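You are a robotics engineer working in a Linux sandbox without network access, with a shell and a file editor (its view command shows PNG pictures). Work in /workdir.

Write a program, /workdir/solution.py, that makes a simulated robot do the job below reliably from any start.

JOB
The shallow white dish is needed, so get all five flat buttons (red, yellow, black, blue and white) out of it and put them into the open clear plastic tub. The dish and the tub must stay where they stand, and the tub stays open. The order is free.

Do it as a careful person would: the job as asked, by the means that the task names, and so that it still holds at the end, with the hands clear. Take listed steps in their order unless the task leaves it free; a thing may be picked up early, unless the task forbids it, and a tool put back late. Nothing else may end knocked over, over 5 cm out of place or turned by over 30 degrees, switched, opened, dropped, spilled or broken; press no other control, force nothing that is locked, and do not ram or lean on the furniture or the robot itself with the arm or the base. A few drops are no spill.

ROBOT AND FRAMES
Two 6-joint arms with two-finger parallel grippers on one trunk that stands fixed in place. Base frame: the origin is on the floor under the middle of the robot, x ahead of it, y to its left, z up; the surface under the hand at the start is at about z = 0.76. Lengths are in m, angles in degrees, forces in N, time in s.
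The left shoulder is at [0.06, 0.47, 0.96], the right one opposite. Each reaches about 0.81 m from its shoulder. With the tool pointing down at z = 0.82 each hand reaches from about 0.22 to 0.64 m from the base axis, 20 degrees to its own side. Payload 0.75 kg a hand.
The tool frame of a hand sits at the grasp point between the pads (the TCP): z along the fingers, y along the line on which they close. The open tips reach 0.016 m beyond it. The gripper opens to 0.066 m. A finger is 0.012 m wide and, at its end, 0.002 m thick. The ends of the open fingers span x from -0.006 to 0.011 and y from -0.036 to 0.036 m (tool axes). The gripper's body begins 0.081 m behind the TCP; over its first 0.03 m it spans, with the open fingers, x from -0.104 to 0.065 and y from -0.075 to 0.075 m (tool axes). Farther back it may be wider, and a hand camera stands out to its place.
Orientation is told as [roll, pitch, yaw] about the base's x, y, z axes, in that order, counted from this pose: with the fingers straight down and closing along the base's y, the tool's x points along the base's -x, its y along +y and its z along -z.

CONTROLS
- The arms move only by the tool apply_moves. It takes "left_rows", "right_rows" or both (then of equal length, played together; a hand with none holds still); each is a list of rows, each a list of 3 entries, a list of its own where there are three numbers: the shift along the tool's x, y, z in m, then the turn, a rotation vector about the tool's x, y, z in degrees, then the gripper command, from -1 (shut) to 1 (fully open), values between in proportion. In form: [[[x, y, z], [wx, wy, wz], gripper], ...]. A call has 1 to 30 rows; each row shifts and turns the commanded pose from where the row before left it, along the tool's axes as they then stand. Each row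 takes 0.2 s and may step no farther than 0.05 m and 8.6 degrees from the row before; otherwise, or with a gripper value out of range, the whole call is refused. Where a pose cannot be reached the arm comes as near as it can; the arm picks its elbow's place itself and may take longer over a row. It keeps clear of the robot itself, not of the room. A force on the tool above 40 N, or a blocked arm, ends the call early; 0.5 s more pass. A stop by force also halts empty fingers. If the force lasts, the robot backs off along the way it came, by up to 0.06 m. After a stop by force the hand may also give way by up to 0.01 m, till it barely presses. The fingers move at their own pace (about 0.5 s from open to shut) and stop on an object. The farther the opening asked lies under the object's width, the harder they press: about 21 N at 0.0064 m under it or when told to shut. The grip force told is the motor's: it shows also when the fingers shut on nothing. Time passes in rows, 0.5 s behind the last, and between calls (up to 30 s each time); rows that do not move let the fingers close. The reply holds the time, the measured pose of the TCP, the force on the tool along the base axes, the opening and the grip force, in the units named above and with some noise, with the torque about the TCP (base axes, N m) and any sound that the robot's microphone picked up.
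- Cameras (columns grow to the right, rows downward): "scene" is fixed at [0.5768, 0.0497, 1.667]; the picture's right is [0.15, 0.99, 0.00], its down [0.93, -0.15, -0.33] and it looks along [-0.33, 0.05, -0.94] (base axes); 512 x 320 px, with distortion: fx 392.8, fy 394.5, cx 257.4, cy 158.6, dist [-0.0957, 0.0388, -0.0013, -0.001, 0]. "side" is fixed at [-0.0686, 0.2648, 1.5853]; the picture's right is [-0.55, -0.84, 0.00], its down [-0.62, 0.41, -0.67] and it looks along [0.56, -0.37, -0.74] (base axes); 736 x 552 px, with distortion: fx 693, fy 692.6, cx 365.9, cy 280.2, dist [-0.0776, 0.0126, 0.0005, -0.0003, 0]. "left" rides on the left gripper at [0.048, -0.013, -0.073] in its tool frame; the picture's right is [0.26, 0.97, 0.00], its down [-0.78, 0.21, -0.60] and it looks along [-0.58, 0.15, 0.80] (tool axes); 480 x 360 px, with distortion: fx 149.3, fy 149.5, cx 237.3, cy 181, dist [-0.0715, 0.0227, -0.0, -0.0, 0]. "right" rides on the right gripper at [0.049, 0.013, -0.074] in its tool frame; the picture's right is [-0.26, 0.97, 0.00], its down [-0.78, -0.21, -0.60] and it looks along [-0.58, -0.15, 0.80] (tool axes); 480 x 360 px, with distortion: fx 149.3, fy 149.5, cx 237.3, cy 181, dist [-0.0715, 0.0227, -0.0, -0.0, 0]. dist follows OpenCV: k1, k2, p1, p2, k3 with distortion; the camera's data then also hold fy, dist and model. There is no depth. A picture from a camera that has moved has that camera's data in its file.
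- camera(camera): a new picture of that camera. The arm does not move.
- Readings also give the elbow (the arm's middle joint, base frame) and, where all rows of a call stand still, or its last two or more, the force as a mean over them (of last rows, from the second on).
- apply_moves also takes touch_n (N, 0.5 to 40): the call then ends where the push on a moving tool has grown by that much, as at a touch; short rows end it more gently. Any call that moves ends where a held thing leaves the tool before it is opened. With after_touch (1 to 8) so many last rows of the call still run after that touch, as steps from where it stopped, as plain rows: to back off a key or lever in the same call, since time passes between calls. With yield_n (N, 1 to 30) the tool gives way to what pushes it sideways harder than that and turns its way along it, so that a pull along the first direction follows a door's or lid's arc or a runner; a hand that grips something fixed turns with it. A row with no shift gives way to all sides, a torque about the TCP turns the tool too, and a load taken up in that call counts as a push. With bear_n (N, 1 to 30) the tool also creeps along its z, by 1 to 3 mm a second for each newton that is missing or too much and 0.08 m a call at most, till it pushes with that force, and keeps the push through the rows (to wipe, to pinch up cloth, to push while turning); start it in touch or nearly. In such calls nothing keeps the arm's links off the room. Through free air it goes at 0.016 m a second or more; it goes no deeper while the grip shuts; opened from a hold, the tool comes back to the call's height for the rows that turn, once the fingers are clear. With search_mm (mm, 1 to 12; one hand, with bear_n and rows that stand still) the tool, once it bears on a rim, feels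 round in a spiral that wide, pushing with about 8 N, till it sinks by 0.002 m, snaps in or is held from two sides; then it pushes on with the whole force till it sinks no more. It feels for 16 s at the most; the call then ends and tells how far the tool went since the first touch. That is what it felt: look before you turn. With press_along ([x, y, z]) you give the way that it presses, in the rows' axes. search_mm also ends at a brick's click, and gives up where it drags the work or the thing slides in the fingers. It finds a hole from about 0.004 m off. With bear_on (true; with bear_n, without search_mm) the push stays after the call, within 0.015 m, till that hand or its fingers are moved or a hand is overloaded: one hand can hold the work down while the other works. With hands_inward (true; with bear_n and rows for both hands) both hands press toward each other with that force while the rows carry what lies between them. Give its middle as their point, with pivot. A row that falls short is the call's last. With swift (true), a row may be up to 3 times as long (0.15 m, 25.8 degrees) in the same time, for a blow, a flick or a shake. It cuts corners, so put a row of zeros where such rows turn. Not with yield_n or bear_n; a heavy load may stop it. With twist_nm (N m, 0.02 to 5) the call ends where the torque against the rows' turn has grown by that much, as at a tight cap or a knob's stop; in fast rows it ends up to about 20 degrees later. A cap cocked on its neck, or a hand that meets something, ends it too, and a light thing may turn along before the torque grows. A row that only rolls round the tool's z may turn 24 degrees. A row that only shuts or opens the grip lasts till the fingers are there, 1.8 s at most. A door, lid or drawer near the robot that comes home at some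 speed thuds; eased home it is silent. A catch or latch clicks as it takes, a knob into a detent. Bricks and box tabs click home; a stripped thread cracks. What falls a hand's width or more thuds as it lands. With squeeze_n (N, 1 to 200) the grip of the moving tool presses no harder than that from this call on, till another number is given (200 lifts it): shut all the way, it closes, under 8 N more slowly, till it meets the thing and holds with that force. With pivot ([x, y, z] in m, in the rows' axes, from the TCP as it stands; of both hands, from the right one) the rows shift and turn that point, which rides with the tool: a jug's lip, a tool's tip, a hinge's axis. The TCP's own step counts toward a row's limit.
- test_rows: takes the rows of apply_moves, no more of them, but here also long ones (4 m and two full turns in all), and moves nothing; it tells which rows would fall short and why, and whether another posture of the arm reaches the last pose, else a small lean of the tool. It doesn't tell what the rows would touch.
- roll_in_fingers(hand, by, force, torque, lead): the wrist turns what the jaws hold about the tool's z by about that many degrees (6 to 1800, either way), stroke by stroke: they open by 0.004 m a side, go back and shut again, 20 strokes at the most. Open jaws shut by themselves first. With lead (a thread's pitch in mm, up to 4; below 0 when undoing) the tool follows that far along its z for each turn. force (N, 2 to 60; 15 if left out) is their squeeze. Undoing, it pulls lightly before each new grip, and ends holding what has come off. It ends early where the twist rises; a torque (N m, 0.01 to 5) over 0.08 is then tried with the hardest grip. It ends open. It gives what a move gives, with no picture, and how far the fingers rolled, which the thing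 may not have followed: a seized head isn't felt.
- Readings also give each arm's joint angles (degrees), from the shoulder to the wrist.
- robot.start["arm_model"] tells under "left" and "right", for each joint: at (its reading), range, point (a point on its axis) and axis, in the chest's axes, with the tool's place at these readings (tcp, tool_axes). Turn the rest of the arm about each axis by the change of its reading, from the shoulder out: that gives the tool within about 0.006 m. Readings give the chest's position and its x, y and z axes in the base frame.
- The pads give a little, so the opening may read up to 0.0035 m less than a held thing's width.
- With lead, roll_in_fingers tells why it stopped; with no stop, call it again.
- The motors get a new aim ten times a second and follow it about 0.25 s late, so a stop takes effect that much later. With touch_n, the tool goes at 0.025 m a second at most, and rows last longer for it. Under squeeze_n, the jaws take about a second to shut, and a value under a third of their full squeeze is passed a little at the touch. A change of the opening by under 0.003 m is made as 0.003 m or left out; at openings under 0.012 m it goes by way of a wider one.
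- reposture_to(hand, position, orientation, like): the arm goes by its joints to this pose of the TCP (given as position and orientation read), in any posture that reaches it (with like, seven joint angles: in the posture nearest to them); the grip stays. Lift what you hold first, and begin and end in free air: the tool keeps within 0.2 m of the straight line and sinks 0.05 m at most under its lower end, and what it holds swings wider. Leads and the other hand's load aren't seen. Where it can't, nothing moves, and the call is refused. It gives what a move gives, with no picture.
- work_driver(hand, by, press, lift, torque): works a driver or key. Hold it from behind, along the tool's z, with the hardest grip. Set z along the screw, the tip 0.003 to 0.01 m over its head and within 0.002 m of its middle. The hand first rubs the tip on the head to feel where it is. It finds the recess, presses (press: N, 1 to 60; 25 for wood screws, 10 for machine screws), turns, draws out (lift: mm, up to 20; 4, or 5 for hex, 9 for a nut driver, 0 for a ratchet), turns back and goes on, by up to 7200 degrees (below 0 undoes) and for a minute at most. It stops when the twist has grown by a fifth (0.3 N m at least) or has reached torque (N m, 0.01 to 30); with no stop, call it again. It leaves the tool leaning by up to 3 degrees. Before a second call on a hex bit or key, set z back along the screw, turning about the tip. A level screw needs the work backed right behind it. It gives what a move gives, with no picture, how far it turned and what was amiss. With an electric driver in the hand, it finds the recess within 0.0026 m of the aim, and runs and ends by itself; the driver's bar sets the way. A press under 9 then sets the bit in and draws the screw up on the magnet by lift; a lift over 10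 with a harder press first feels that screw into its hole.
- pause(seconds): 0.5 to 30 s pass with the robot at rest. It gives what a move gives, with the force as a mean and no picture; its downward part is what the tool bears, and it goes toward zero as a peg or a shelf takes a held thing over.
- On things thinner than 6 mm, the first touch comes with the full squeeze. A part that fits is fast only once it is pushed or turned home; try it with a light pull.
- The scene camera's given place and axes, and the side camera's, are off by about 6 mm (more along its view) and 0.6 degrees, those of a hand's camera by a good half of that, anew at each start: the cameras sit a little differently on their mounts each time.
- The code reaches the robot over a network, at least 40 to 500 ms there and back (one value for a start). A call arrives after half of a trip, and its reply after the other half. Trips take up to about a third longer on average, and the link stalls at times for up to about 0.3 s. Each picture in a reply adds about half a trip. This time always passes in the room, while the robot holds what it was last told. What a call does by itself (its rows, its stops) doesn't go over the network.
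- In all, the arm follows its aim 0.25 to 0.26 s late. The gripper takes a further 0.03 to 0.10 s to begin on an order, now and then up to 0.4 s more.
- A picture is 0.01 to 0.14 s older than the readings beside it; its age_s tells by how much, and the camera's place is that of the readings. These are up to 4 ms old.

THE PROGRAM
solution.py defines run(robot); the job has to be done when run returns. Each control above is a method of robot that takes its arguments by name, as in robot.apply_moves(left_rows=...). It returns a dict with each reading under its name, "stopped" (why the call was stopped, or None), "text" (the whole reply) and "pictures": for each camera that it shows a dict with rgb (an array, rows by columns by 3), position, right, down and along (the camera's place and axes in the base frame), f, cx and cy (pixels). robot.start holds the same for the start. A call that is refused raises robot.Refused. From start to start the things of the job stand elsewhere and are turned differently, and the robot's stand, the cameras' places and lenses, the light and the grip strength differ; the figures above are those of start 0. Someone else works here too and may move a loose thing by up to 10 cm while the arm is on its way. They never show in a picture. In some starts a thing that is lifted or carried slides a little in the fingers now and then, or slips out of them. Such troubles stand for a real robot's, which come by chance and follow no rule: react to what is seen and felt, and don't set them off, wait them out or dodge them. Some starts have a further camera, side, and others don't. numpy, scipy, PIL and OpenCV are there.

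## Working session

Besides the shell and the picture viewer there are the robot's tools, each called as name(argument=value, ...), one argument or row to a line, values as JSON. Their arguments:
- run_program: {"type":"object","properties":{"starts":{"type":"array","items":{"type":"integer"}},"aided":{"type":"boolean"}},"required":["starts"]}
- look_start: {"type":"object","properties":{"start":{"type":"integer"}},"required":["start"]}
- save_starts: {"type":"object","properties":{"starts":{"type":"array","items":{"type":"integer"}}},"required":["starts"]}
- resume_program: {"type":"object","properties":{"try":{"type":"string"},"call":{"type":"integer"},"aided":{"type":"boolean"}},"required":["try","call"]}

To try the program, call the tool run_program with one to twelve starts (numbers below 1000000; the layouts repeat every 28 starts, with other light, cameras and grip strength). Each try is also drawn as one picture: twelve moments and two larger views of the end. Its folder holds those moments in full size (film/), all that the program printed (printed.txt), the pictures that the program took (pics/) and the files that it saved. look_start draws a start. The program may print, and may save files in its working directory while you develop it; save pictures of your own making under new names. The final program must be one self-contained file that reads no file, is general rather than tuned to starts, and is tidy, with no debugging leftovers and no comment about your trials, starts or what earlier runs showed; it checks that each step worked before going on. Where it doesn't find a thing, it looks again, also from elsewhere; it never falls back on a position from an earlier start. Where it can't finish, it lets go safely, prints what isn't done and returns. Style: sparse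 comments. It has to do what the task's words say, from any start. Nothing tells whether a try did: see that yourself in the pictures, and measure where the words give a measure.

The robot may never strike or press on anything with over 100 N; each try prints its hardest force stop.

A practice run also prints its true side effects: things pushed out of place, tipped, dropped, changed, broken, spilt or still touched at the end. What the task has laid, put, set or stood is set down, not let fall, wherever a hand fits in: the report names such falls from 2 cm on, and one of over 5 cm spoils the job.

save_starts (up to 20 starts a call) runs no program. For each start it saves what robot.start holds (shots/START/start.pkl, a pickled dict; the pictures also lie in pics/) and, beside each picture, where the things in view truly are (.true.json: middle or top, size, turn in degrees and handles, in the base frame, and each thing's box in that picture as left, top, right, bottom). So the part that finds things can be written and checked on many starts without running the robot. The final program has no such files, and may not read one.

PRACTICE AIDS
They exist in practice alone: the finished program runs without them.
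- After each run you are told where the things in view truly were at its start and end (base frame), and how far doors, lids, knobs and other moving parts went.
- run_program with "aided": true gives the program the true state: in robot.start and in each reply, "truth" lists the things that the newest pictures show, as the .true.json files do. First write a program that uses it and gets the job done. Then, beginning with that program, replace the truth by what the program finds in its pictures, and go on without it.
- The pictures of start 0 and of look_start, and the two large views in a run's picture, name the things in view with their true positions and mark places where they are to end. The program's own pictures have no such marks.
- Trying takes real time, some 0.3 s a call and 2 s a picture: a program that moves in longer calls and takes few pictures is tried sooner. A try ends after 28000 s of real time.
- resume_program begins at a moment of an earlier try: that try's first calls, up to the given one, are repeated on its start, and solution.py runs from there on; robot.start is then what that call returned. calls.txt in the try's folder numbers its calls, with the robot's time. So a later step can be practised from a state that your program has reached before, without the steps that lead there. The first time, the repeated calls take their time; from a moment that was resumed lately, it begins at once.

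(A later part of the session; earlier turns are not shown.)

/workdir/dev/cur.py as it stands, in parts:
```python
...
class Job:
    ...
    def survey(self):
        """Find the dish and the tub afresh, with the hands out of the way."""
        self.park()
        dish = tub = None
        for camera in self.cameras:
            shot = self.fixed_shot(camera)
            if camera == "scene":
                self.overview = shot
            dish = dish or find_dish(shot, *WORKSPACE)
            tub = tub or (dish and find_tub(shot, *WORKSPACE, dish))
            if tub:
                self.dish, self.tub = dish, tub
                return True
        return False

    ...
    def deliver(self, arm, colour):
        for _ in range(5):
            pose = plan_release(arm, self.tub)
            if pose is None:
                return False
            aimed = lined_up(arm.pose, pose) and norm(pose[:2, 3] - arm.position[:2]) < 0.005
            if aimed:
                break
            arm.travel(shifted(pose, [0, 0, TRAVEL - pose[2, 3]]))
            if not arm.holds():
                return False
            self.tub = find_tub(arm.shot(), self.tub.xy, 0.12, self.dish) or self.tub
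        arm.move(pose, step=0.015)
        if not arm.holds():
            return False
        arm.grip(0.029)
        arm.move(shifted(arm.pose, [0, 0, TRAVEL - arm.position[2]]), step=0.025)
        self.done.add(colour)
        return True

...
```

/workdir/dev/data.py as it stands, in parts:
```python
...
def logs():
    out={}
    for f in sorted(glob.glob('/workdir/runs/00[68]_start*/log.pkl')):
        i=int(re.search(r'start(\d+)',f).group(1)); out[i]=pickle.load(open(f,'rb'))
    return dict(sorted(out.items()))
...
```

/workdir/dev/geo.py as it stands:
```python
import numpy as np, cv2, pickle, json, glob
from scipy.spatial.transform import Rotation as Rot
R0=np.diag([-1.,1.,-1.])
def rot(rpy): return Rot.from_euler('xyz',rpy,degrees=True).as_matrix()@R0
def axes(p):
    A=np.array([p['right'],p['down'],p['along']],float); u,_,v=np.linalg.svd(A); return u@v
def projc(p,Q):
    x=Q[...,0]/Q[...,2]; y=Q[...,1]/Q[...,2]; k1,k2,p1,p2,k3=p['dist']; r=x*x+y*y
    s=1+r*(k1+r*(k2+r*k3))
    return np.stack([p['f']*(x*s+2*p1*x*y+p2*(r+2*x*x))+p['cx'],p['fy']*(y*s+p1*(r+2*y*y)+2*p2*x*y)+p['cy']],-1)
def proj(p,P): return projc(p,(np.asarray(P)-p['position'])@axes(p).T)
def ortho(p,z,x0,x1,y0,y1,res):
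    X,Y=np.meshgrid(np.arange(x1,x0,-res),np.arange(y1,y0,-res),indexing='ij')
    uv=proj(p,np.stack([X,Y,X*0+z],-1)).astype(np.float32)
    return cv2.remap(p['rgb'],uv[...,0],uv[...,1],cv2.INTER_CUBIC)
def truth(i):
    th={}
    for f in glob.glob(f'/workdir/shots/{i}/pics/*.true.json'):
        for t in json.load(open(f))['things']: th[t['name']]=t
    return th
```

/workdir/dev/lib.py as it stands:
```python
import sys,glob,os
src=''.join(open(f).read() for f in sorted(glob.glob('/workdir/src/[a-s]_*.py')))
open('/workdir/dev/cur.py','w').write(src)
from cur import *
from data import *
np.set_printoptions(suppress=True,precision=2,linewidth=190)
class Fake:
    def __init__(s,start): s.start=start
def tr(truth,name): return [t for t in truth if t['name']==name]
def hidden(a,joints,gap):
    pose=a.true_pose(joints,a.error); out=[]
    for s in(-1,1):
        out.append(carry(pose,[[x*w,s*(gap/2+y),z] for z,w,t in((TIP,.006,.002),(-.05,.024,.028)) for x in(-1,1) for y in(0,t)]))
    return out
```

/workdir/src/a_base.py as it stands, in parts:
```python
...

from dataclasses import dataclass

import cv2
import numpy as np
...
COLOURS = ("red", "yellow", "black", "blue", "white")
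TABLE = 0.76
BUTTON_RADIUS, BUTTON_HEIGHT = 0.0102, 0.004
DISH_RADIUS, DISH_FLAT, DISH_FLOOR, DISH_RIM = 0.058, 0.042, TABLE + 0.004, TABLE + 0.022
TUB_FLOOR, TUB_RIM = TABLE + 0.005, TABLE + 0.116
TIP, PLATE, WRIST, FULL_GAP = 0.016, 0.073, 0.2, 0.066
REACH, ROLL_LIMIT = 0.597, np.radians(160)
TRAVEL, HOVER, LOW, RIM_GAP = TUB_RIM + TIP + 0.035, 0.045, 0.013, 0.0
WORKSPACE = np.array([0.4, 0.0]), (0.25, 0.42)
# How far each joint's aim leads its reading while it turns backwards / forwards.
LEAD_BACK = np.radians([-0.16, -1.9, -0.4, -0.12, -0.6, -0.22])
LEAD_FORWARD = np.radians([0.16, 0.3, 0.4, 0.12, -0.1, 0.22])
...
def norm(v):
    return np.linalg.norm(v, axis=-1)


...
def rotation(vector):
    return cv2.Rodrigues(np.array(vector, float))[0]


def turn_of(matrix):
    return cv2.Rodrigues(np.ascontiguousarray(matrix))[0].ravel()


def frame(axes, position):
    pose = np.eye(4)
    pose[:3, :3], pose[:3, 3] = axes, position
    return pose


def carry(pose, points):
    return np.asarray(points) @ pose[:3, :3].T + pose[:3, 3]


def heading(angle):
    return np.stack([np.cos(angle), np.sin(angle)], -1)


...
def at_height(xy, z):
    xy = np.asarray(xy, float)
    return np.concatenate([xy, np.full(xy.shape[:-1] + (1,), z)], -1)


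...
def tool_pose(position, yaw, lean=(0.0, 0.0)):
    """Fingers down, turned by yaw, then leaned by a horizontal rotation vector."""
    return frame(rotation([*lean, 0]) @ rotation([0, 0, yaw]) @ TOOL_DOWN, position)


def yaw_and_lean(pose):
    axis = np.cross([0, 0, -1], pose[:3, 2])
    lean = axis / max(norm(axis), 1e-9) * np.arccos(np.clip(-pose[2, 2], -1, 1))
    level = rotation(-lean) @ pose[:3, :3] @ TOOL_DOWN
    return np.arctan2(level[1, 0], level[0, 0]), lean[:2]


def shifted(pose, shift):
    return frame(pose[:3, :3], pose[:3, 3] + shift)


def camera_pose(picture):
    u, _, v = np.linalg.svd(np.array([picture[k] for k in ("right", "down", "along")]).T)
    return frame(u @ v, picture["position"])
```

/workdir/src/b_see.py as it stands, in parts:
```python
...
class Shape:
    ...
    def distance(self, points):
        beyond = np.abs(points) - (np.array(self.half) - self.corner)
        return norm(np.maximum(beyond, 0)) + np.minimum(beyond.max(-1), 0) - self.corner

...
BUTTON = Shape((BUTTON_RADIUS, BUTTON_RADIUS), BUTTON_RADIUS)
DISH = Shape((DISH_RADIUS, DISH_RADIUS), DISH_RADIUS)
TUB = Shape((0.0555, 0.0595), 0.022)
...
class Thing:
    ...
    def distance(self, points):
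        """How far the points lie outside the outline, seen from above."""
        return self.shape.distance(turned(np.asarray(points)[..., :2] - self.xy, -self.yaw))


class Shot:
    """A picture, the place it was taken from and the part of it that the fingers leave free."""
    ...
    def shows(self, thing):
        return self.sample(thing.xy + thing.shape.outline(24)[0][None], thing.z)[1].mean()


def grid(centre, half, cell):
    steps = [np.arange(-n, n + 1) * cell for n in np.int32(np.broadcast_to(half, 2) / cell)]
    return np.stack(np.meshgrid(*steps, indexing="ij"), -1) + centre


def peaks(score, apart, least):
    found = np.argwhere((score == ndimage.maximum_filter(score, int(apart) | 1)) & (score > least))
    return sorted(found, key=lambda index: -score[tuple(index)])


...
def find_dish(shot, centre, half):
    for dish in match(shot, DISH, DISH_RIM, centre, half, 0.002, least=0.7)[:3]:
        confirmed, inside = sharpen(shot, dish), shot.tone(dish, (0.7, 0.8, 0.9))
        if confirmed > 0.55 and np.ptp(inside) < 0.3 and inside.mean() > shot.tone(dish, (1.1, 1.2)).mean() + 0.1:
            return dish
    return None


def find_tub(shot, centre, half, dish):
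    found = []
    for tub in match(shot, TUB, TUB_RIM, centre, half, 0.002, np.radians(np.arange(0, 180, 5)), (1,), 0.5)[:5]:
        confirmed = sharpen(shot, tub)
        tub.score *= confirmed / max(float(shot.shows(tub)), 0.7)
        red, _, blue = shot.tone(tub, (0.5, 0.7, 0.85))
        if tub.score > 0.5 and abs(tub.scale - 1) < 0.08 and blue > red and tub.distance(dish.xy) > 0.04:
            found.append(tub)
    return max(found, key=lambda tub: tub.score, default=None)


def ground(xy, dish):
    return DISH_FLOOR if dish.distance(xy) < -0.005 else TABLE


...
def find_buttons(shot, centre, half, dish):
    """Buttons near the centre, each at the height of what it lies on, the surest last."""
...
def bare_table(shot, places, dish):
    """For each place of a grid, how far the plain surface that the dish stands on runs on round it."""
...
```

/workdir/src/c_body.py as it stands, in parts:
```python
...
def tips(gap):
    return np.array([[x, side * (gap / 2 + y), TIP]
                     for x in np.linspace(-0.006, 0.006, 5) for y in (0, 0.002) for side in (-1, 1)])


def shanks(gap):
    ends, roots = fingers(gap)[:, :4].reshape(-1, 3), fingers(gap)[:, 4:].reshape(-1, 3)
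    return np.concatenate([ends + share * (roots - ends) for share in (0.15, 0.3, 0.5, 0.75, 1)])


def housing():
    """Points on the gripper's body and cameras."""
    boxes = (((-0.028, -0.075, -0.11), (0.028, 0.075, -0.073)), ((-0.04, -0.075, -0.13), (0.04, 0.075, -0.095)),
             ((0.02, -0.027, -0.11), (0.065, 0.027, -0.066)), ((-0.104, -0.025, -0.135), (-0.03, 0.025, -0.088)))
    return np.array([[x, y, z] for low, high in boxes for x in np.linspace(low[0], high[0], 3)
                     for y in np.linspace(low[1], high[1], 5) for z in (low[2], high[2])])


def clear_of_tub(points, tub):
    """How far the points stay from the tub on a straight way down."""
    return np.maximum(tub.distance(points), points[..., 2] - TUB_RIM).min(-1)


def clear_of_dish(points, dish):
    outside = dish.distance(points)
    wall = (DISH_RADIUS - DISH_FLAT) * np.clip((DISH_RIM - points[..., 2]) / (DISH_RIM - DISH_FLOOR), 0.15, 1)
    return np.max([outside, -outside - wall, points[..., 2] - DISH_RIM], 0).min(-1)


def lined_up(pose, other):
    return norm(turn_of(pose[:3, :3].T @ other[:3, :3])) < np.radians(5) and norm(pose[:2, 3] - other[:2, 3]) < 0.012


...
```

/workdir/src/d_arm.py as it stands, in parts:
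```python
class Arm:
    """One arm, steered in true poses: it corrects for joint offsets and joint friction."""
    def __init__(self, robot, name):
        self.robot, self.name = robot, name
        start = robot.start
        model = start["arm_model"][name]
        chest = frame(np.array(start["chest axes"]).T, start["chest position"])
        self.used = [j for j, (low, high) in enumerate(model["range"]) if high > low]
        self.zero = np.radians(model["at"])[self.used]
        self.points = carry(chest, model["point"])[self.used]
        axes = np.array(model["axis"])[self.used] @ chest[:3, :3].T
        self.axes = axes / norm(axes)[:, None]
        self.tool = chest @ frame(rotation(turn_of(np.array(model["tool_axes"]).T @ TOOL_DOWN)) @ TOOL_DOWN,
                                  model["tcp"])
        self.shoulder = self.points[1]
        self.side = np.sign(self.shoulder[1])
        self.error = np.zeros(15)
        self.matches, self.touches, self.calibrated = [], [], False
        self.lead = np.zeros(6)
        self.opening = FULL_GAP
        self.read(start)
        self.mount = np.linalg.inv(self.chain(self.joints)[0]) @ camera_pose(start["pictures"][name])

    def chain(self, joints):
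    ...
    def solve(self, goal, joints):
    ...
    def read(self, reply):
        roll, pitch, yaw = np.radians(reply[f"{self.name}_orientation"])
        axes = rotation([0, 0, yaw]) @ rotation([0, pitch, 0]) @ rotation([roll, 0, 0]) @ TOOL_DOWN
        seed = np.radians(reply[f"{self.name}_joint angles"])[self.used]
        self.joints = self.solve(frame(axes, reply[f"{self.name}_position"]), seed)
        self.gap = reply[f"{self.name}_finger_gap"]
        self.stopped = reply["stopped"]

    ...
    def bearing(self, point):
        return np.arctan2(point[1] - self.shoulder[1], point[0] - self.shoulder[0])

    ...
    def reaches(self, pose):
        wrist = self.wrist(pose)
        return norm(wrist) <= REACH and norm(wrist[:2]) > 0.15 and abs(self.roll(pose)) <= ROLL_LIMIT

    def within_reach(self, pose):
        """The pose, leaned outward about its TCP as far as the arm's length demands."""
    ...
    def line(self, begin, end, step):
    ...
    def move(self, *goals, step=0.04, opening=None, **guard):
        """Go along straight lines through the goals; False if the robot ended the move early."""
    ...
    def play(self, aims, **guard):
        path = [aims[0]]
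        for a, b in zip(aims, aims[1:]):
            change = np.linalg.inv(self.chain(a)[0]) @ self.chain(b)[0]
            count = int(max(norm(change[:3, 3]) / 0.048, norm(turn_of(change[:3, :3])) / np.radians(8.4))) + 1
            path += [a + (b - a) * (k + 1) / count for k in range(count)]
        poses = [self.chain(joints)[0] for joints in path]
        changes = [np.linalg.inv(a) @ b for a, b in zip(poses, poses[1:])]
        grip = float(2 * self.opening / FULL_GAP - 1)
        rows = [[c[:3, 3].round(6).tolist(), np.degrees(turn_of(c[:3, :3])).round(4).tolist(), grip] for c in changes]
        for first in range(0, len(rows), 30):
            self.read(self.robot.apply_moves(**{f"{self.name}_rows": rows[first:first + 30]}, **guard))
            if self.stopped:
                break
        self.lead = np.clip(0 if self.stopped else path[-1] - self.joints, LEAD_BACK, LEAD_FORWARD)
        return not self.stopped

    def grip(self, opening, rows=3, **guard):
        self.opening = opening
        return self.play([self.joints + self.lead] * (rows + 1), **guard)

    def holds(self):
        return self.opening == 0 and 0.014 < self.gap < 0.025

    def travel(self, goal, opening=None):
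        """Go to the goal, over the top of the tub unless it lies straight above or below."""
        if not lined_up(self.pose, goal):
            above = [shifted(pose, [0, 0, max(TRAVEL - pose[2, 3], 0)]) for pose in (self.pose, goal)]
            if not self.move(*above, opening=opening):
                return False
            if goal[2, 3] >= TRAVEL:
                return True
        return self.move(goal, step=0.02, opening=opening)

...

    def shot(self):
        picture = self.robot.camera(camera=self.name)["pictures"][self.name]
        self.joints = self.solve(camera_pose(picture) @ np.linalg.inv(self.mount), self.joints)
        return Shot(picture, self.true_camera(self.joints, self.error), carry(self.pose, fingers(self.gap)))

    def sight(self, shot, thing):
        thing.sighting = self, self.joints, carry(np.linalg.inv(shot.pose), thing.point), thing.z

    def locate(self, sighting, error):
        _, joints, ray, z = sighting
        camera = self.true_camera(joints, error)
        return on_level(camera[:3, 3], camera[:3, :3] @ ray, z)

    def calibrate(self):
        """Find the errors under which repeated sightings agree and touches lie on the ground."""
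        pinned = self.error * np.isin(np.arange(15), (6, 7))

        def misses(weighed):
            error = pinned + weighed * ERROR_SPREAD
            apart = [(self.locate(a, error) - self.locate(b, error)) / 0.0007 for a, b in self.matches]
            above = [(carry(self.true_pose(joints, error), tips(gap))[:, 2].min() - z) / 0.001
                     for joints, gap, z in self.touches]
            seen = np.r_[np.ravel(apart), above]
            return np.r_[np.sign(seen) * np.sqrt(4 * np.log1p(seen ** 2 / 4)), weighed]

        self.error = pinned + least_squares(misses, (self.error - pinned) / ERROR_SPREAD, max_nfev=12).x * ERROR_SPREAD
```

View /workdir/dev/v.png

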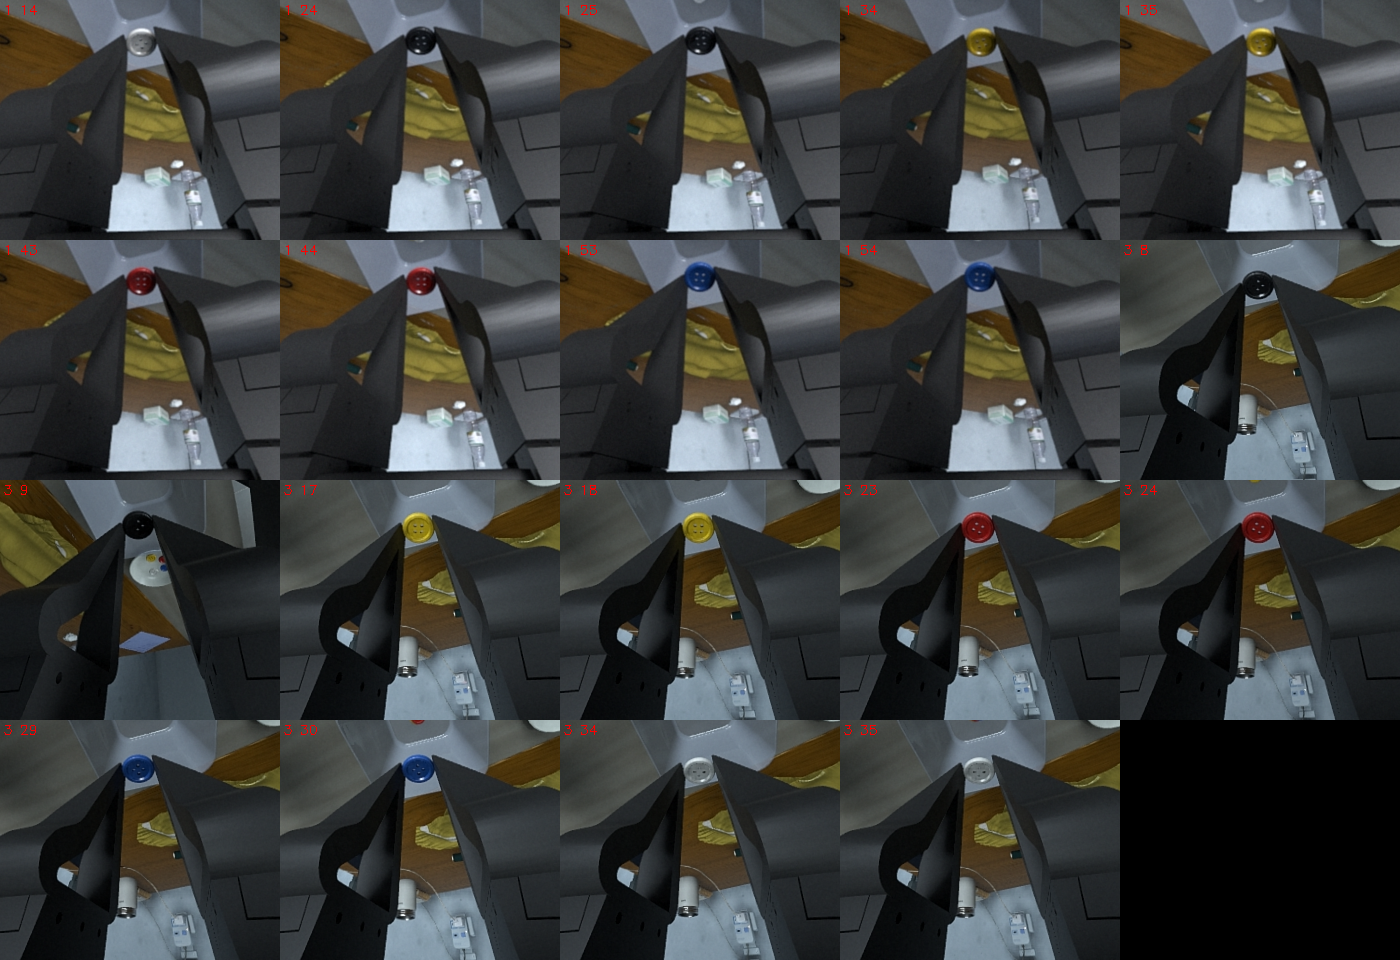

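```bash
cd /workdir && cp -r src src_v1 && python - <<'E'
import re
def sub(f,a,b):
    s=open(f).read(); assert s.count(a)==1,(f,a,s.count(a)); open(f,'w').write(s.replace(a,b))
A='src/a_base.py'
sub(A,'''REACH, ROLL_LIMIT = 0.597, np.radians(160)
TRAVEL, HOVER, LOW, RIM_GAP = TUB_RIM + TIP + 0.035, 0.045, 0.013, 0.0
WORKSPACE = np.array([0.4, 0.0]), (0.25, 0.42)
''','''REACH, ROLL_LIMIT = 0.587, np.radians(160)
# Heights of the TCP that clear the tub and the dish, and heights of the two close looks over a grasp.
TRAVEL, SKIM, HOVER, LOW = TUB_RIM + TIP + 0.035, DISH_RIM + TIP + 0.027, 0.045, 0.013
GOOD_FALL, WORST_FALL = 0.032, 0.045
WORKSPACE = np.array([0.4, 0.0]), (0.25, 0.42)
SWEEP = [np.array([x, y]) for y in (-0.3, -0.15, 0, 0.15, 0.3) for x in (0.32, 0.46)]
''')
B='src/b_see.py'
sub(B,'if tub.score > 0.5 and','if tub.score > 0.57 and')
C='src/c_body.py'
s=open(C).read(); i=s.index('def lined_up')
open(C,'w').write(s[:i]+'''def angle_between(pose, other):
    return norm(turn_of(pose[:3, :3].T @ other[:3, :3]))


def lined_up(pose, other):
    return angle_between(pose, other) < np.radians(6.5) and norm(pose[:2, 3] - other[:2, 3]) < 0.012


def plan_grasp(arm, xy, dish, tub, others, failed=()):
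    """The way to stand over a button at xy that leaves the fingers most room: (score, pose, opening) or None."""
    now, poses, costs = arm.pose, [], []
    begun = norm(now[:2, 3] - xy) < 0.03
    for yaw in np.radians(np.arange(0, 360, 7.5)):
        repeats = sum(abs(np.sin(yaw - old)) < 0.3 for old in failed)
        for lean in np.radians(np.arange(-40, 41, 5)):
            axes = tool_pose([0, 0, 0], yaw)[:3, :3] @ rotation([0, lean, 0])
            contact = np.array([-0.006 * np.sign(lean), 0, TIP])
            position = np.r_[xy - (axes @ [-0.007 * lean, 0, TIP])[:2], ground(xy, dish) - (axes @ contact)[2]]
            pose = frame(axes, position)
            if arm.reaches(pose) and arm.reaches(shifted(pose, [0, 0, HOVER])):
                turn = angle_between(now, pose)
                poses.append(pose)
                costs.append(1.2 * abs(lean) + 0.03 * arm.roll(pose) ** 2 + 0.5 * repeats
                             + begun * (0.1 * (turn > np.radians(2.5)) + 0.2 * (turn > np.radians(6)) - 0.3))
    if not poses:
        return None
    poses, best = np.array(poses), None
    for opening in (0.028, 0.031, 0.036):
        ends, rest = (np.einsum("nij,pj->npi", poses[:, :3, :3], points) + poses[:, None, :3, 3]
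                      for points in (tips(opening), np.vstack([shanks(opening), housing()])))
        room = [np.full(len(poses), 0.55 + (opening / 2 - BUTTON_RADIUS) / 0.012),
                clear_of_dish(ends, dish) / 0.003, clear_of_dish(rest, dish) / 0.004,
                clear_of_tub(np.hstack([ends, rest]), tub) / 0.02]
        room += [other.distance(ends).min(-1) / 0.006 for other in others]
        room = np.minimum(room, 1.3)
        scores = (room.min(0) + 0.3 * room.mean(0) - costs - 100 * (room[3] < 0.3)
                  + 0.15 * (begun and opening == arm.opening))
        if best is None or scores.max() > best[0]:
            best = scores.max(), poses[scores.argmax()], opening
    return best if best[0] > -6 else None


def plan_release(arm, tub):
    """The pose that takes the fingers deepest into the tub, and how far a button falls from there."""
    plans = []
    for yaw in tub.yaw + np.arange(4) * np.pi / 2:
        pose = arm.within_reach(tool_pose(at_height(tub.xy, TUB_RIM - 0.05), yaw))
        pose[:3, 3] = at_height(tub.xy + 0.03 * pose[:2, 2], 0)
        points = carry(pose, np.vstack([tips(FULL_GAP / 2), shanks(FULL_GAP / 2), housing()]))
        pose[2, 3] = TUB_RIM - points[tub.distance(points) > -0.008, 2].min()
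        fall = pose[2, 3] - TIP - TUB_FLOOR
        cost = fall + 0.002 * arm.roll(pose) ** 2 + (abs(arm.roll(pose)) > ROLL_LIMIT)
        plans.append((cost - 0.005 * (angle_between(arm.pose, pose) < 0.5), pose, fall))
    return min(plans, key=lambda plan: plan[0])[1:]
''')
D='src/d_arm.py'
sub(D,'''        self.matches, self.touches, self.calibrated = [], [], False
''','''        self.matches, self.touches, self.anchor = [], [], None
''')
sub(D,'''        self.opening = FULL_GAP
''','''        self.opening, self.load = FULL_GAP, None
''')
sub(D,'''        self.lead = np.clip(0 if self.stopped else path[-1] - self.joints, LEAD_BACK, LEAD_FORWARD)
''','''        self.lead = np.clip(0 if self.stopped else path[-1] - self.joints, LEAD_BACK, LEAD_FORWARD)
''')
s=open(D).read(); i=s.index('    def travel'); j=s.index('    def shot')
s=s[:i]+'''    def travel(self, goal, opening=None, tub=None):
        """Go to the goal at a height that clears the tub, or only the dish where a given tub is out of the way."""
        if not lined_up(self.pose, goal):
            high, low = ([shifted(pose, [0, 0, max(height - pose[2, 3], 0)]) for pose in (self.pose, goal)]
                         for height in (TRAVEL, SKIM))
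            free = tub and min(clear_of_tub(carry(pose, housing()), tub) for pose in self.line(*low, 0.01)) > 0.022
            way = low if free else high
            if not self.move(*way, opening=opening):
                return False
            if way[1][2, 3] < goal[2, 3] + 0.002:
                return True
        return self.move(goal, step=0.02, opening=opening)

    def touch_down(self, goal):
        """Sink to a pose in which the fingertips rest on the ground; False if there is none."""
        if not self.move(shifted(goal, -goal[:3, 2] * (0.004 if self.touches else 0.007)), step=0.004):
            return False
        lead = self.lead
        self.grip(self.opening, rows=6, bear_n=2)
        pose = self.chain(self.joints)[0]
        pressing = self.solve(shifted(pose, 0.005 * pose[:3, 2]), self.joints) + lead
        self.play([pressing, self.joints + (LEAD_BACK + LEAD_FORWARD) / 2])
        return abs(self.position[2] - goal[2, 3]) < 0.008

    def lift(self, height):
        return self.move(shifted(self.pose, [0, 0, max(height - self.position[2], 0)]), step=0.02)

'''+s[j:]
s=s.rstrip('\n')+'''
        if self.anchor:
            sighting, xy = self.anchor
            self.error[6:8] += xy - self.locate(sighting, self.error)
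'''
open(D,'w').write(s)
E
cat > src/e_job.py <<'E'


class Job:
    """Keeps track of the dish, the tub and the buttons, in the frame of the fixed cameras."""

    def __init__(self, robot):
        self.robot = robot
        self.arms = [Arm(robot, "right"), Arm(robot, "left")]
        self.cameras = [name for name in ("scene", "side") if name in robot.start["pictures"]]
        self.dish = self.tub = self.overview = None
        self.lying, self.done, self.unfound, self.dismissed = {}, set(), set(), []
        self.failed = {(arm, colour): [] for arm in self.arms for colour in COLOURS}

    def missing(self):
        held = {arm.load.colour for arm in self.arms if arm.holds()}
        return set(COLOURS) - self.done - set(self.lying) - held

    def in_dish(self, xy):
        return ground(xy, self.dish) > TABLE

    def in_tub(self, xy):
        return self.tub.distance(xy) < -0.012

    def park(self, working=None):
        for arm in self.arms:
            goal = tool_pose([0.28, 0.40 * arm.side, 1.0], 0)
            for _ in range(3):
                if arm is working or norm(arm.position - goal[:3, 3]) < 0.04 or arm.travel(goal):
                    break

    def view(self, arm, xy, roll=0.0):
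        self.park(arm)
        pose = tool_pose(at_height(xy, TRAVEL), arm.bearing(xy) + roll)
        return arm.travel(arm.within_reach(pose), None if arm.holds() else 0.031)

    def nearest_arm(self, xy):
        return min(self.arms, key=lambda arm: norm(xy - arm.shoulder[:2]) + arm.holds())

    def fixed_shots(self):
        self.park()
        for camera in self.cameras:
            picture = self.robot.camera(camera=camera)["pictures"][camera]
            yield Shot(picture, camera_pose(picture))

    def hand_shots(self):
        for xy in SWEEP:
            arm = self.nearest_arm(xy)
            self.view(arm, xy)
            yield arm.shot()

    def survey(self):
        """Find the dish and the tub afresh."""
        dish = tub = None
        for shot in chain(self.fixed_shots(), self.hand_shots()):
            if not dish:
                dish, self.overview = find_dish(shot, *WORKSPACE), shot
            tub = tub or find_tub(shot, *WORKSPACE)
            if dish and tub:
                self.follow(dish)
                self.tub = tub
                return True
        return False

    def follow(self, dish):
        for button in self.lying.values():
            if self.in_dish(button.xy):
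                button.xy = button.xy + dish.xy - self.dish.xy
        self.dish = dish

    def look(self, arm, centre, half=0.06):
        """Note what the hand's camera shows round the centre; returns the buttons outside the tub."""
        shot, high, tub = arm.shot(), arm.position[2] > TUB_RIM, None
        if self.in_dish(centre):
            dish = high and find_dish(shot, self.dish.xy, 0.12)
            if dish:
                arm.sight(shot, dish)
                self.follow(dish)
            centre = self.dish.xy
        elif high and self.tub.distance(centre) < 0.03:
            tub = find_tub(shot, self.tub.xy, 0.12)
            if tub:
                arm.sight(shot, tub)
                self.tub = tub
        seen, matches = {}, len(arm.matches)
        for colour, button in {b.colour: b for b in find_buttons(shot, centre, half, self.dish)}.items():
            before = self.lying.get(colour)
            if self.in_tub(button.xy):
                if tub and not (before and self.in_dish(before.xy)):
                    self.done.add(colour)
                    self.lying.pop(colour, None)
            elif self.in_dish(button.xy) or colour in self.missing() or (before and before.distance(button.xy) < 0.06):
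                self.lying[colour] = seen[colour] = button
                if shot.shows(button) > 0.95:
                    arm.sight(shot, button)
                    if before and before.sighting[:1] == (arm,):
                        arm.compare(before.sighting, button.sighting)
        if arm.anchor and len(arm.matches) > matches:
            self.refit(arm)
        return seen

    def refit(self, arm):
        arm.calibrate()
        for thing in (self.dish, *self.lying.values()):
            if thing.sighting[:1] == (arm,):
                thing.xy = arm.locate(thing.sighting, arm.error)

    def dismiss(self, colour):
        if colour in self.lying:
            self.dismissed.append(self.lying.pop(colour))

    def hints(self, shot, centre, half):
        """The buttons that a fixed camera shows outside the tub, where no hand has looked for them in vain."""
        return {button.colour: button for button in find_buttons(shot, centre, half, self.dish)
                if not self.in_tub(button.xy) and all(old.distance(button.xy) > 0 for old in self.dismissed)}

    def search(self):
        """Look for the buttons that aren't accounted for, until one turns up."""
        missing = self.missing()
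        for shot in self.fixed_shots():
            self.lying.update({c: b for c, b in self.hints(shot, *WORKSPACE).items() if c in missing})
            if self.missing() != missing:
                return
        for roll in (0, 1.4):
            for xy in (self.dish.xy, self.tub.xy, *SWEEP):
                arm = self.nearest_arm(xy)
                self.view(arm, xy, -roll * arm.side)
                self.look(arm, xy, 0.1)
                if self.missing() != missing:
                    return
        self.unfound = missing

    def calibrate(self, arm, colour, twist):
        """Look at the same things from several sides to learn how the hand and its camera truly lie."""
        xy, surveyed, views = self.lying[colour].xy, (self.dish.xy, self.tub.xy), []
        xy = self.dish.xy if self.in_dish(xy) else xy
        for roll, aside in ((twist, 0), (-1.1, 0.03), (1.1, -0.03), (twist, 0)):
            self.view(arm, xy + aside * heading(arm.bearing(xy) + np.pi / 2), roll)
            views.append(self.look(arm, xy, 0.07))
            if not views[0]:
                break
        if not any(colour in seen for seen in views):
            self.dismiss(colour)
        drift = [norm(button.xy - views[-1][c].xy) for c, button in views[0].items() if c in views[-1]]
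        if not drift or np.median(drift) > 0.004 or len(arm.matches) < 2:
            arm.matches.clear()
            return False
        if not self.in_dish(xy):
            xy = min(surveyed, key=lambda place: norm(place - arm.shoulder[:2]))
            self.view(arm, xy)
            self.look(arm, xy)
        sightings = self.dish.sighting, self.tub.sighting
        if not self.survey():
            return False
        for sighting, place, thing in zip(sightings, surveyed, (self.dish, self.tub)):
            if sighting[:1] == (arm,) and norm(thing.xy - place) < 0.005:
                arm.anchor = sighting, thing.xy
                self.refit(arm)
                return True
        return False

    def plan(self, arm, colour):
        others = [button for button in self.lying.values() if button.colour != colour]
        return plan_grasp(arm, self.lying[colour].xy, self.dish, self.tub, others, self.failed[arm, colour])

    def line_up(self, arm, colour):
        """Come down over the button look by look; returns the pose to grasp it in, or None."""
        height = None
        for _ in range(9):
            plan = self.plan(arm, colour)
            if plan is None:
                return None
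            _, pose, opening = plan
            aimed, xy = lined_up(arm.pose, pose), self.lying[colour].xy
            if height == LOW and aimed and opening == arm.opening and norm(pose[:2, 3] - arm.position[:2]) < 0.003:
                return pose
            if height is None:
                height = TRAVEL - pose[2, 3]
            else:
                height = LOW if aimed and height <= HOVER else HOVER
            if not arm.travel(shifted(pose, [0, 0, height]), opening, self.tub):
                return None
            if colour not in self.look(arm, xy) and (height <= HOVER or colour not in self.lying):
                self.dismiss(colour)
                return None
            if height <= HOVER and self.lying[colour].distance(xy) > 0.004:
                return None
        return None

    def pick(self, arm, colour):
        """True once the hand holds the button clear of the ground."""
        pose = self.line_up(arm, colour)
        if pose is None:
            return False
        for thing in (self.dish, *self.lying.values()):
            thing.sighting = ()
        if not arm.touch_down(pose):
            return False
        arm.load, opening = self.lying[colour], arm.opening
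        touch = arm.joints, arm.gap, ground(arm.load.xy, self.dish)
        arm.grip(0)
        if arm.holds():
            arm.lift(SKIM)
        if not arm.holds():
            arm.grip(opening)
            return False
        del self.lying[colour]
        arm.touches.append(touch)
        arm.calibrate()
        return True

    def deliver(self, arm):
        """Let the held button go deep inside the tub and see that it has stayed there."""
        for _ in range(4):
            pose, fall = plan_release(arm, self.tub)
            if fall > WORST_FALL or not arm.travel(shifted(pose, [0, 0, TRAVEL - pose[2, 3]])) or not arm.holds():
                return
            tub = find_tub(arm.shot(), self.tub.xy, 0.12)
            if tub is None:
                return
            self.tub = tub
            pose, fall = plan_release(arm, tub)
            if fall <= WORST_FALL and lined_up(arm.pose, pose):
                break
        else:
            return
        released = arm.move(shifted(pose, [0, 0, TRAVEL - pose[2, 3]]), pose, step=0.015) and arm.holds()
        place = arm.position[:2]
        if released:
            arm.grip(0.029)
        arm.lift(TRAVEL)
        if not arm.holds():
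            self.look(arm, tub.xy)
            if released and self.tub is not tub and self.in_tub(place):
                self.done.add(arm.load.colour)

    def handover_spot(self):
        """A bare spot of the table that both hands reach well, or None."""
        places = grid(np.array([0.33, 0.0]), (0.16, 0.2), 0.002)
        room = np.min([bare_table(self.overview, places, self.dish),
                       *(thing.distance(places) for thing in (self.dish, *self.lying.values()))], 0)
        stretch = np.max([norm(places - arm.shoulder[:2]) for arm in self.arms], 0)
        score = (2 + np.minimum(room / 0.05, 1) + np.minimum(self.tub.distance(places) / 0.11, 1)
                 - 8 * np.maximum(stretch - REACH + 0.015, 0) - 0.5 * stretch)
        score[(room < 0.022) | (self.tub.distance(places) < 0.045)] = 0
        spots = []
        for i, j in peaks(score, 15, 0)[:5]:
            plans = [plan_grasp(arm, places[i, j], self.dish, self.tub, self.lying.values()) for arm in self.arms]
            if all(plans):
                spots.append((score[i, j] + min(plan[0] for plan in plans), places[i, j]))
        return max(spots, key=lambda spot: spot[0])[1] if spots else None

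    def set_down(self, arm, xy):
        plan = None if xy is None else plan_grasp(arm, xy, self.dish, self.tub, self.lying.values())
        if plan is None or not arm.travel(shifted(plan[1], [0, 0, LOW]), tub=self.tub):
            return
        if arm.holds() and arm.touch_down(plan[1]) and arm.holds():
            arm.grip(0.03)
        arm.lift(SKIM)
        if not arm.holds():
            self.look(arm, xy)

    def delivers(self, arm):
        falls = {each: plan_release(each, self.tub)[1] for each in self.arms}
        return falls[arm] <= max(GOOD_FALL, min(falls.values()))

    def choose(self):
        """The arm and the button to go on with; buttons on the table come first."""
        scores = {}
        for arm in self.arms:
            direct = self.delivers(arm)
            for colour, button in self.lying.items():
                plan = self.plan(arm, colour)
                if plan:
                    bonus = direct * (0.25 if self.in_dish(button.xy) else 2)
                    scores[arm, colour] = plan[0] + bonus - 0.4 * len(self.failed[arm, colour])
        return max(scores, key=scores.get, default=None)

    def step(self):
        """Take one button one stage further; False when there is nothing left to try."""
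        arm = next((arm for arm in self.arms if arm.holds()), None)
        if arm is None:
            if not self.lying and not self.missing():
                self.lying = {c: b for c, b in self.hints(self.overview, self.dish.xy, DISH_FLAT).items()
                              if b.score > 0.75}
            missing = self.missing()
            if missing and (not self.lying or missing != self.unfound):
                self.search()
            choice = self.choose()
            if choice is None:
                return self.missing() != missing
            arm, colour = choice
            failed = self.failed[arm, colour]
            self.park(arm)
            if not arm.anchor:
                if not self.calibrate(arm, colour, 0.5 * np.sin(2 * len(failed))):
                    failed.append(np.nan)
                return True
            if not self.pick(arm, colour):
                failed.append(yaw_and_lean(arm.pose)[0])
                return True
            failed.clear()
        self.park(arm)
        if self.delivers(arm):
            self.deliver(arm)
        else:
            self.set_down(arm, self.handover_spot())
        return True

    def finish(self):
        for arm in self.arms:
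            if arm.holds():
                self.park(arm)
                self.set_down(arm, arm.load.xy)
            if arm.opening == 0:
                arm.grip(0.03)
        self.park()
        left = [colour for colour in COLOURS if colour not in self.done or colour in self.lying]
        print(f"Not done: no {', '.join(left)} button confirmed in the tub." if left else "All buttons are in the tub.")

    def run(self):
        most, idle = 0, 0
        while idle < 12:
            try:
                if not (self.survey() and self.step()):
                    break
            except self.robot.Refused as refusal:
                print(f"A move was refused: {refusal}")
            most, idle = (len(self.done), 0) if len(self.done) > most else (most, idle + 1)
        self.finish()


def run(robot):
    Job(robot).run()
E
python - <<'E'
def sub(f,a,b):
    s=open(f).read(); assert s.count(a)==1,(f,a,s.count(a)); open(f,'w').write(s.replace(a,b))
sub('/workdir/src/a_base.py','from dataclasses import dataclass\n','from dataclasses import dataclass\nfrom itertools import chain\n')
sub('/workdir/src/b_see.py','def find_tub(shot, centre, half, dish):','def find_tub(shot, centre, half):')
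sub('/workdir/src/b_see.py',' and blue > red and tub.distance(dish.xy) > 0.04:',' and blue > red:')
sub('/workdir/src/d_arm.py','''    def calibrate(self):''','''    def compare(self, sighting, other):
        if norm(self.locate(sighting, self.error) - self.locate(other, self.error)) < 0.025:
            self.matches.append((sighting, other))

    def calibrate(self):''')
E
cat dev/t7.py
```

```text
from lib import *
import geo
L=logs(); ims=[]
G=grid(np.array([.36,.05]),(.22,.27),.002)
S=[(i,d['log'][0]['pic']) for i,d in L.items()]+[(i,pickle.load(open(f'../shots/{i}/start.pkl','rb'))['pictures']['scene']) for i in (4,11,12,14,15,16,17,20,22,23,24,25,26,27,28,29,30,31,32,33,34)]
for i,p in S:
    s=Shot(p,camera_pose(p)); T=geo.truth(i); dish=find_dish(s,np.array([.4,0]),(.25,.42))
    if dish is None: print(i,'no dish'); continue
    tub=find_tub(s,np.array([.4,0]),(.25,.42),dish); b=find_buttons(s,dish.xy,.06,dish)
    print(i,'tub',None if tub is None else (round(tub.score,2),np.round((tub.xy-T['plastic tub']['centre'][:2])*1000).tolist()),''.join(sorted(c[:2] for c in b)),end='; ')
    room=bare_table(s,G,dish); im=np.clip(np.exp(s.sample(G,TABLE)[0])*1.2,0,255).astype(np.uint8); im[room>.025,1]+=40; im[(room>0)&(room<=.025),0]+=30
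    ims.append(label(im[::-1,::-1],i))
save('v.png',tile(ims[:30],6))
```

```bash
cd /workdir && cat > dev/ed.py <<'E'
def sub(f,a,b,n=1):
    f='/workdir/src/'+{'a':'a_base.py','b':'b_see.py','c':'c_body.py','d':'d_arm.py','e':'e_job.py','t':'t_debug.py'}[f]
    s=open(f).read(); assert s.count(a)==n,(f,a,s.count(a)); open(f,'w').write(s.replace(a,b))
E
cd dev && python - <<'E'
from ed import sub
sub('b','def find_tub(shot, centre, half):','def find_tub(shot, centre, half, dish):')
sub('b','if tub.score > 0.57 and abs(tub.scale - 1) < 0.08 and blue > red:','if tub.score > 0.55 and abs(tub.scale - 1) < 0.08 and blue > red and tub.distance(dish.xy) > 0.04:')
sub('e','tub = tub or find_tub(shot, *WORKSPACE)\n            if dish and tub:','tub = tub or (dish and find_tub(shot, *WORKSPACE, dish))\n            if tub:')
sub('e','find_tub(shot, self.tub.xy, 0.12)','find_tub(shot, self.tub.xy, 0.12, self.dish)')
sub('e','find_tub(arm.shot(), self.tub.xy, 0.12)','find_tub(arm.shot(), self.tub.xy, 0.12, self.dish)')
sub('e','''            if colour not in self.look(arm, xy) and (height <= HOVER or colour not in self.lying):''','''            if colour not in self.look(arm, xy):''')
sub('e','''        del self.lying[colour]
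        arm.touches''','''        del self.lying[colour]
        self.done.discard(colour)
        arm.touches''')
sub('e','''            if not arm.anchor:
                if not self.calibrate(arm, colour, 0.5 * np.sin(2 * len(failed))):
                    failed.append(np.nan)
                return True
            if not self.pick(arm, colour):
                failed.append(yaw_and_lean(arm.pose)[0])
                return True
            failed.clear()
''','''            ready = arm.anchor or self.calibrate(arm, colour, 0.5 * np.sin(2 * len(failed)))
            if not (ready and colour in self.lying and self.pick(arm, colour)):
                failed.append(yaw_and_lean(arm.pose)[0])
                return True
            failed.clear()
''')
sub('e','''            pose, fall = plan_release(arm, self.tub)
            if fall > WORST_FALL or not arm.travel(shifted(pose, [0, 0, TRAVEL - pose[2, 3]])) or not arm.holds():
                return
            tub = find_tub(arm.shot(), self.tub.xy, 0.12, self.dish)
            if tub is None:
                return
            self.tub = tub
            pose, fall = plan_release(arm, tub)
            if fall <= WORST_FALL and lined_up(arm.pose, pose):
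                break
        else:
            return
        released = arm.move(shifted(pose, [0, 0, TRAVEL - pose[2, 3]]), pose, step=0.015) and arm.holds()
''','''            pose, fall = plan_release(arm, self.tub)
            above = arm.within_reach(shifted(pose, [0, 0, TRAVEL - pose[2, 3]]))
            if fall > WORST_FALL:
                return
            if tub and lined_up(arm.pose, above):
                break
            tub = arm.travel(above) and arm.holds() and find_tub(arm.shot(), self.tub.xy, 0.12, self.dish)
            if not tub:
                return
            self.tub = tub
        else:
            return
        released = arm.move(above, pose, step=0.015) and arm.holds()
''')
sub('e','''has stayed there."""
''','''has stayed there."""
        tub = None
''')
sub('c','''def clear_of_tub''','''def whole_hand(gap):
    return np.vstack([tips(gap), shanks(gap), housing()])


def clear_of_tub''')
sub('c','np.vstack([tips(FULL_GAP / 2), shanks(FULL_GAP / 2), housing()])','whole_hand(FULL_GAP / 2)')
sub('d','''            free = tub and min(clear_of_tub(carry(pose, housing()), tub) for pose in self.line(*low, 0.01)) > 0.022
            way = low if free else high
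''','''            swept = np.vstack([carry(pose, whole_hand(self.gap)) for pose in self.line(*low, 0.01)])
            way = low if tub and clear_of_tub(swept, tub) > 0.022 else high
''')
E
cat > t8.py <<'E'
from lib import *
import geo,time
ang=np.radians(-90+72*np.arange(5)); L=logs(); ims=[]
for i in range(28):
    st=pickle.load(open(f'../shots/{i}/start.pkl','rb')); J=Job(Fake(st)); T=geo.truth(i)
    J.dish=dish=Thing(DISH,np.array(T['button dish']['centre'][:2]),DISH_RIM); J.tub=tub=Thing(TUB,np.array(T['plastic tub']['centre'][:2]),TUB_RIM,np.radians(T['plastic tub']['yaw']))
    msg=f"{i} {dish.xy} {tub.xy} falls "+' '.join(f"{plan_release(a,tub)[1]*1000:.0f}" for a in J.arms); t0=time.time()
    J.lying={c:Thing(BUTTON,dish.xy+.0232*heading(x),.766,colour=c) for c,x in zip(COLOURS,ang)}
    while J.lying:
        ch=J.choose()
        if ch is None: msg+=' none'; break
        p=J.plan(*ch); msg+=f" {ch[0].name[0]}{p[0]:.1f}/{np.degrees(norm(yaw_and_lean(p[1])[1])):.0f}/{p[2]*1000:.0f}"; del J.lying[ch[1]]
    t1=time.time()
    p=L[i]['log'][0]['pic'] if i in L else None
    if p is None:
        import cur
        old=cur.bare_table; cur.bare_table=lambda s,pl,d: np.minimum(pl[...,0]-.265,.51-pl[...,0])
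    else: J.overview=Shot(p,camera_pose(p))
    xy=J.handover_spot()
    if p is None: cur.bare_table=old
    if xy is not None:
        msg+=f" | {'' if p else '~'}spot {np.round(xy*1000)} tub {tub.distance(xy)*1000:.0f} dish {dish.distance(xy)*1000:.0f} "
        for a in J.arms:
            q=plan_grasp(a,xy,dish,tub,[]); msg+=f" {a.name[0]}{q[0]:.1f}/{np.degrees(norm(yaw_and_lean(q[1])[1])):.0f}/{clear_of_tub(carry(q[1],whole_hand(q[2])),tub)*1000:.0f}"
    print(msg,f"{t1-t0:.1f}s {time.time()-t1:.1f}s")
E
python t8.py
```

```text
0 [0.43 0.15] [ 0.38 -0.04] falls 29 37 l1.1/0/28 l1.4/10/36 l1.3/10/36 l1.4/0/31 l1.5/0/36 | spot [318. 124.] tub 108 dish 57  r1.2/20/25 l1.6/0/30 6.3s 1.9s
1 [0.43 0.15] [ 0.38 -0.11] falls 29 59 l1.1/0/28 l1.4/10/36 l1.3/10/36 l1.4/0/31 l1.5/0/36 | spot [304.  48.] tub 110 dish 104  r1.6/0/26 l1.6/0/34 6.1s 2.0s
2 [0.38 0.1 ] [ 0.37 -0.21] falls 29 96 l1.1/0/28 l1.4/10/36 l1.3/0/31 l1.3/0/31 l1.6/0/36 | spot [246.   0.] tub 182 dish 109  r1.6/0/98 l1.6/0/76 6.9s 1.4s
3 [0.38 0.  ] [ 0.32 -0.18] falls 29 80 r1.1/0/28 r1.4/0/31 r1.3/10/36 r1.3/10/36 r1.6/0/36 | spot [250.   0.] tub 124 dish 72  r1.6/0/51 l1.6/0/27 6.9s 1.4s
4 [0.43 0.15] [ 0.41 -0.05] falls 29 40 l1.1/0/28 l1.4/10/36 l1.3/10/36 l1.4/0/31 l1.5/0/36 | ~spot [316.  42.] tub 70 dish 99  r1.2/15/23 l1.1/25/25 6.4s 1.5s
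5 [0.38 0.  ] [ 0.35 -0.17] falls 29 80 r1.1/0/28 r1.3/10/36 r1.3/0/31 r1.3/0/31 r1.4/10/36 | spot [254.   0.] tub 142 dish 68  r1.6/0/59 l1.6/0/36 6.7s 1.4s
6 [0.38 0.1 ] [ 0.39 -0.13] falls 29 73 l1.1/0/28 l1.4/10/36 l1.3/0/31 l1.3/0/31 l1.6/0/36 | spot [246.   0.] tub 124 dish 109  r1.6/0/40 l1.6/0/33 6.7s 1.0s
7 [0.43 0.15] [ 0.3  -0.03] falls 29 29 l1.1/0/28 l1.4/10/36 l1.3/10/36 l1.4/0/31 l1.5/0/36 | spot [484.   0.] tub 110 dish 101  r1.2/20/28 l1.3/15/28 6.0s 1.8s
8 [0.38 0.  ] [ 0.41 -0.22] falls 29 98 r1.1/0/28 r1.4/0/31 r1.3/10/36 r1.3/10/36 r1.6/0/36 | spot [260.   0.] tub 200 dish 62  r1.6/0/117 l1.6/0/94 6.6s 1.3s
9 [0.43 0.05] [ 0.44 -0.1 ] falls 29 72 l1.1/0/28 l1.2/0/31 l1.0/0/28 l1.0/20/36 l1.2/15/36 | spot [298.   0.] tub 114 dish 83  r1.6/0/34 l1.6/0/33 5.2s 0.9s
10 [0.43 0.05] [ 0.41 -0.16] falls 29 91 l1.1/0/28 r1.1/10/31 l1.4/10/36 l1.4/0/31 l1.5/0/36 | spot [306.   0.] tub 120 dish 76  r1.6/0/35 l1.6/0/26 5.0s 2.1s
11 [0.38 0.1 ] [ 0.4  -0.06] falls 29 43 l1.1/0/28 l1.2/5/31 l1.3/0/31 l1.2/0/31 l1.2/10/36 | ~spot [302.  46.] tub 71 dish 37  r1.2/15/26 l1.2/15/23 6.1s 2.0s
12 [0.38 0.1 ] [ 0.33 -0.09] falls 29 39 l1.1/0/28 l1.4/10/36 l1.3/0/31 l1.3/0/31 l1.6/0/36 | ~spot [302.  46.] tub 66 dish 37  r1.1/20/25 l1.1/20/25 5.8s 1.8s
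13 [0.43 0.15] [ 0.31 -0.1 ] falls 29 37 l1.1/0/28 l1.4/10/36 l1.3/10/36 l1.4/0/31 l1.5/0/36 | spot [286.  66.] tub 109 dish 109  r1.6/0/36 l1.6/0/30 5.6s 1.3s
14 [0.43 0.15] [ 0.42 -0.08] falls 29 57 l1.1/0/28 l1.4/10/36 l1.3/10/36 l1.4/0/31 l1.5/0/36 | ~spot [316.  42.] tub 88 dish 99  r1.6/0/24 l1.5/5/24 5.5s 0.8s
15 [0.38 0.1 ] [ 0.34 -0.1 ] falls 29 45 l1.1/0/28 l1.4/10/36 l1.3/0/31 l1.3/0/31 l1.6/0/36 | ~spot [302.  46.] tub 76 dish 37  r1.3/10/23 l1.3/10/24 5.8s 1.7s
16 [0.38 0.1 ] [ 0.37 -0.11] falls 29 56 l1.1/0/28 l1.4/10/36 l1.3/0/31 l1.3/0/31 l1.6/0/36 | ~spot [302.  46.] tub 101 dish 37  r1.6/0/32 l1.5/0/26 5.8s 1.8s
17 [0.43 0.15] [ 0.4  -0.14] falls 29 78 l1.1/0/28 l1.4/10/36 l1.3/10/36 l1.4/0/31 l1.5/0/36 | ~spot [316.  24.] tub 111 dish 112  r1.6/0/26 l1.6/0/30 5.7s 1.5s
18 [0.38 0.  ] [ 0.35 -0.24] falls 29 97 r1.1/0/28 r1.4/0/31 r1.3/10/36 r1.3/10/36 r1.6/0/36 | spot [266.   0.] tub 192 dish 56  r1.6/0/119 l1.6/0/85 6.1s 1.2s
19 [0.48 0.2 ] [ 0.45 -0.1 ] falls 29 75 l1.1/0/28 l1.4/10/36 l1.3/10/36 l1.4/0/31 l1.5/0/36 | spot [344.  24.] tub 110 dish 164  r1.6/0/26 l1.6/0/29 5.5s 1.4s
20 [0.43 0.1 ] [ 0.38 -0.06] falls 29 41 l1.1/0/28 l1.3/5/36 l1.3/0/31 l1.2/0/31 l1.3/5/36 | ~spot [316. 110.] tub 110 dish 56  r1.2/20/27 l1.6/0/27 5.3s 1.6s
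21 [0.43 0.05] [ 0.36 -0.1 ] falls 29 55 l1.1/0/28 l1.4/0/31 l1.3/5/36 l1.2/20/36 l1.4/5/36 | spot [298.  64.] tub 110 dish 75  r1.5/5/29 l1.6/0/30 4.8s 0.9s
22 [0.38 0.15] [ 0.36 -0.13] falls 29 61 l1.1/0/28 l1.4/10/36 l1.3/0/31 l1.3/0/31 l1.6/0/36 | ~spot [316.  46.] tub 109 dish 64  r1.6/0/39 l1.6/0/27 5.9s 1.1s
23 [0.38 0.1 ] [ 0.37 -0.1 ] falls 29 53 l1.1/0/28 l1.4/10/36 l1.3/0/31 l1.3/0/31 l1.6/0/36 | ~spot [302.  46.] tub 94 dish 37  r1.6/0/27 l1.6/0/26 6.1s 1.9s
24 [0.43 0.15] [ 0.37 -0.06] falls 29 35 l1.1/0/28 l1.4/10/36 l1.3/10/36 l1.4/0/31 l1.5/0/36 | ~spot [316. 118.] tub 110 dish 60  r1.2/20/29 l1.6/0/36 6.0s 2.1s
25 [0.43 0.15] [ 0.44 -0.14] falls 29 95 l1.1/0/28 l1.4/10/36 l1.3/10/36 l1.4/0/31 l1.5/0/36 | ~spot [316.   0.] tub 135 dish 130  r1.6/0/54 l1.6/0/29 6.3s 1.0s
26 [0.38 0.1 ] [ 0.34 -0.1 ] falls 29 46 l1.1/0/28 l1.4/10/36 l1.3/0/31 l1.3/0/31 l1.6/0/36 | ~spot [302.  46.] tub 79 dish 37  r1.3/10/27 l1.3/15/25 7.2s 2.6s
27 [0.43 0.05] [ 0.45 -0.17] falls 29 98 l1.1/0/28 r1.1/10/31 l1.4/10/36 l1.4/0/31 l1.5/0/36 | ~spot [316.   0.] tub 151 dish 66  r1.6/0/66 l1.6/0/46 6.0s 1.1s
```

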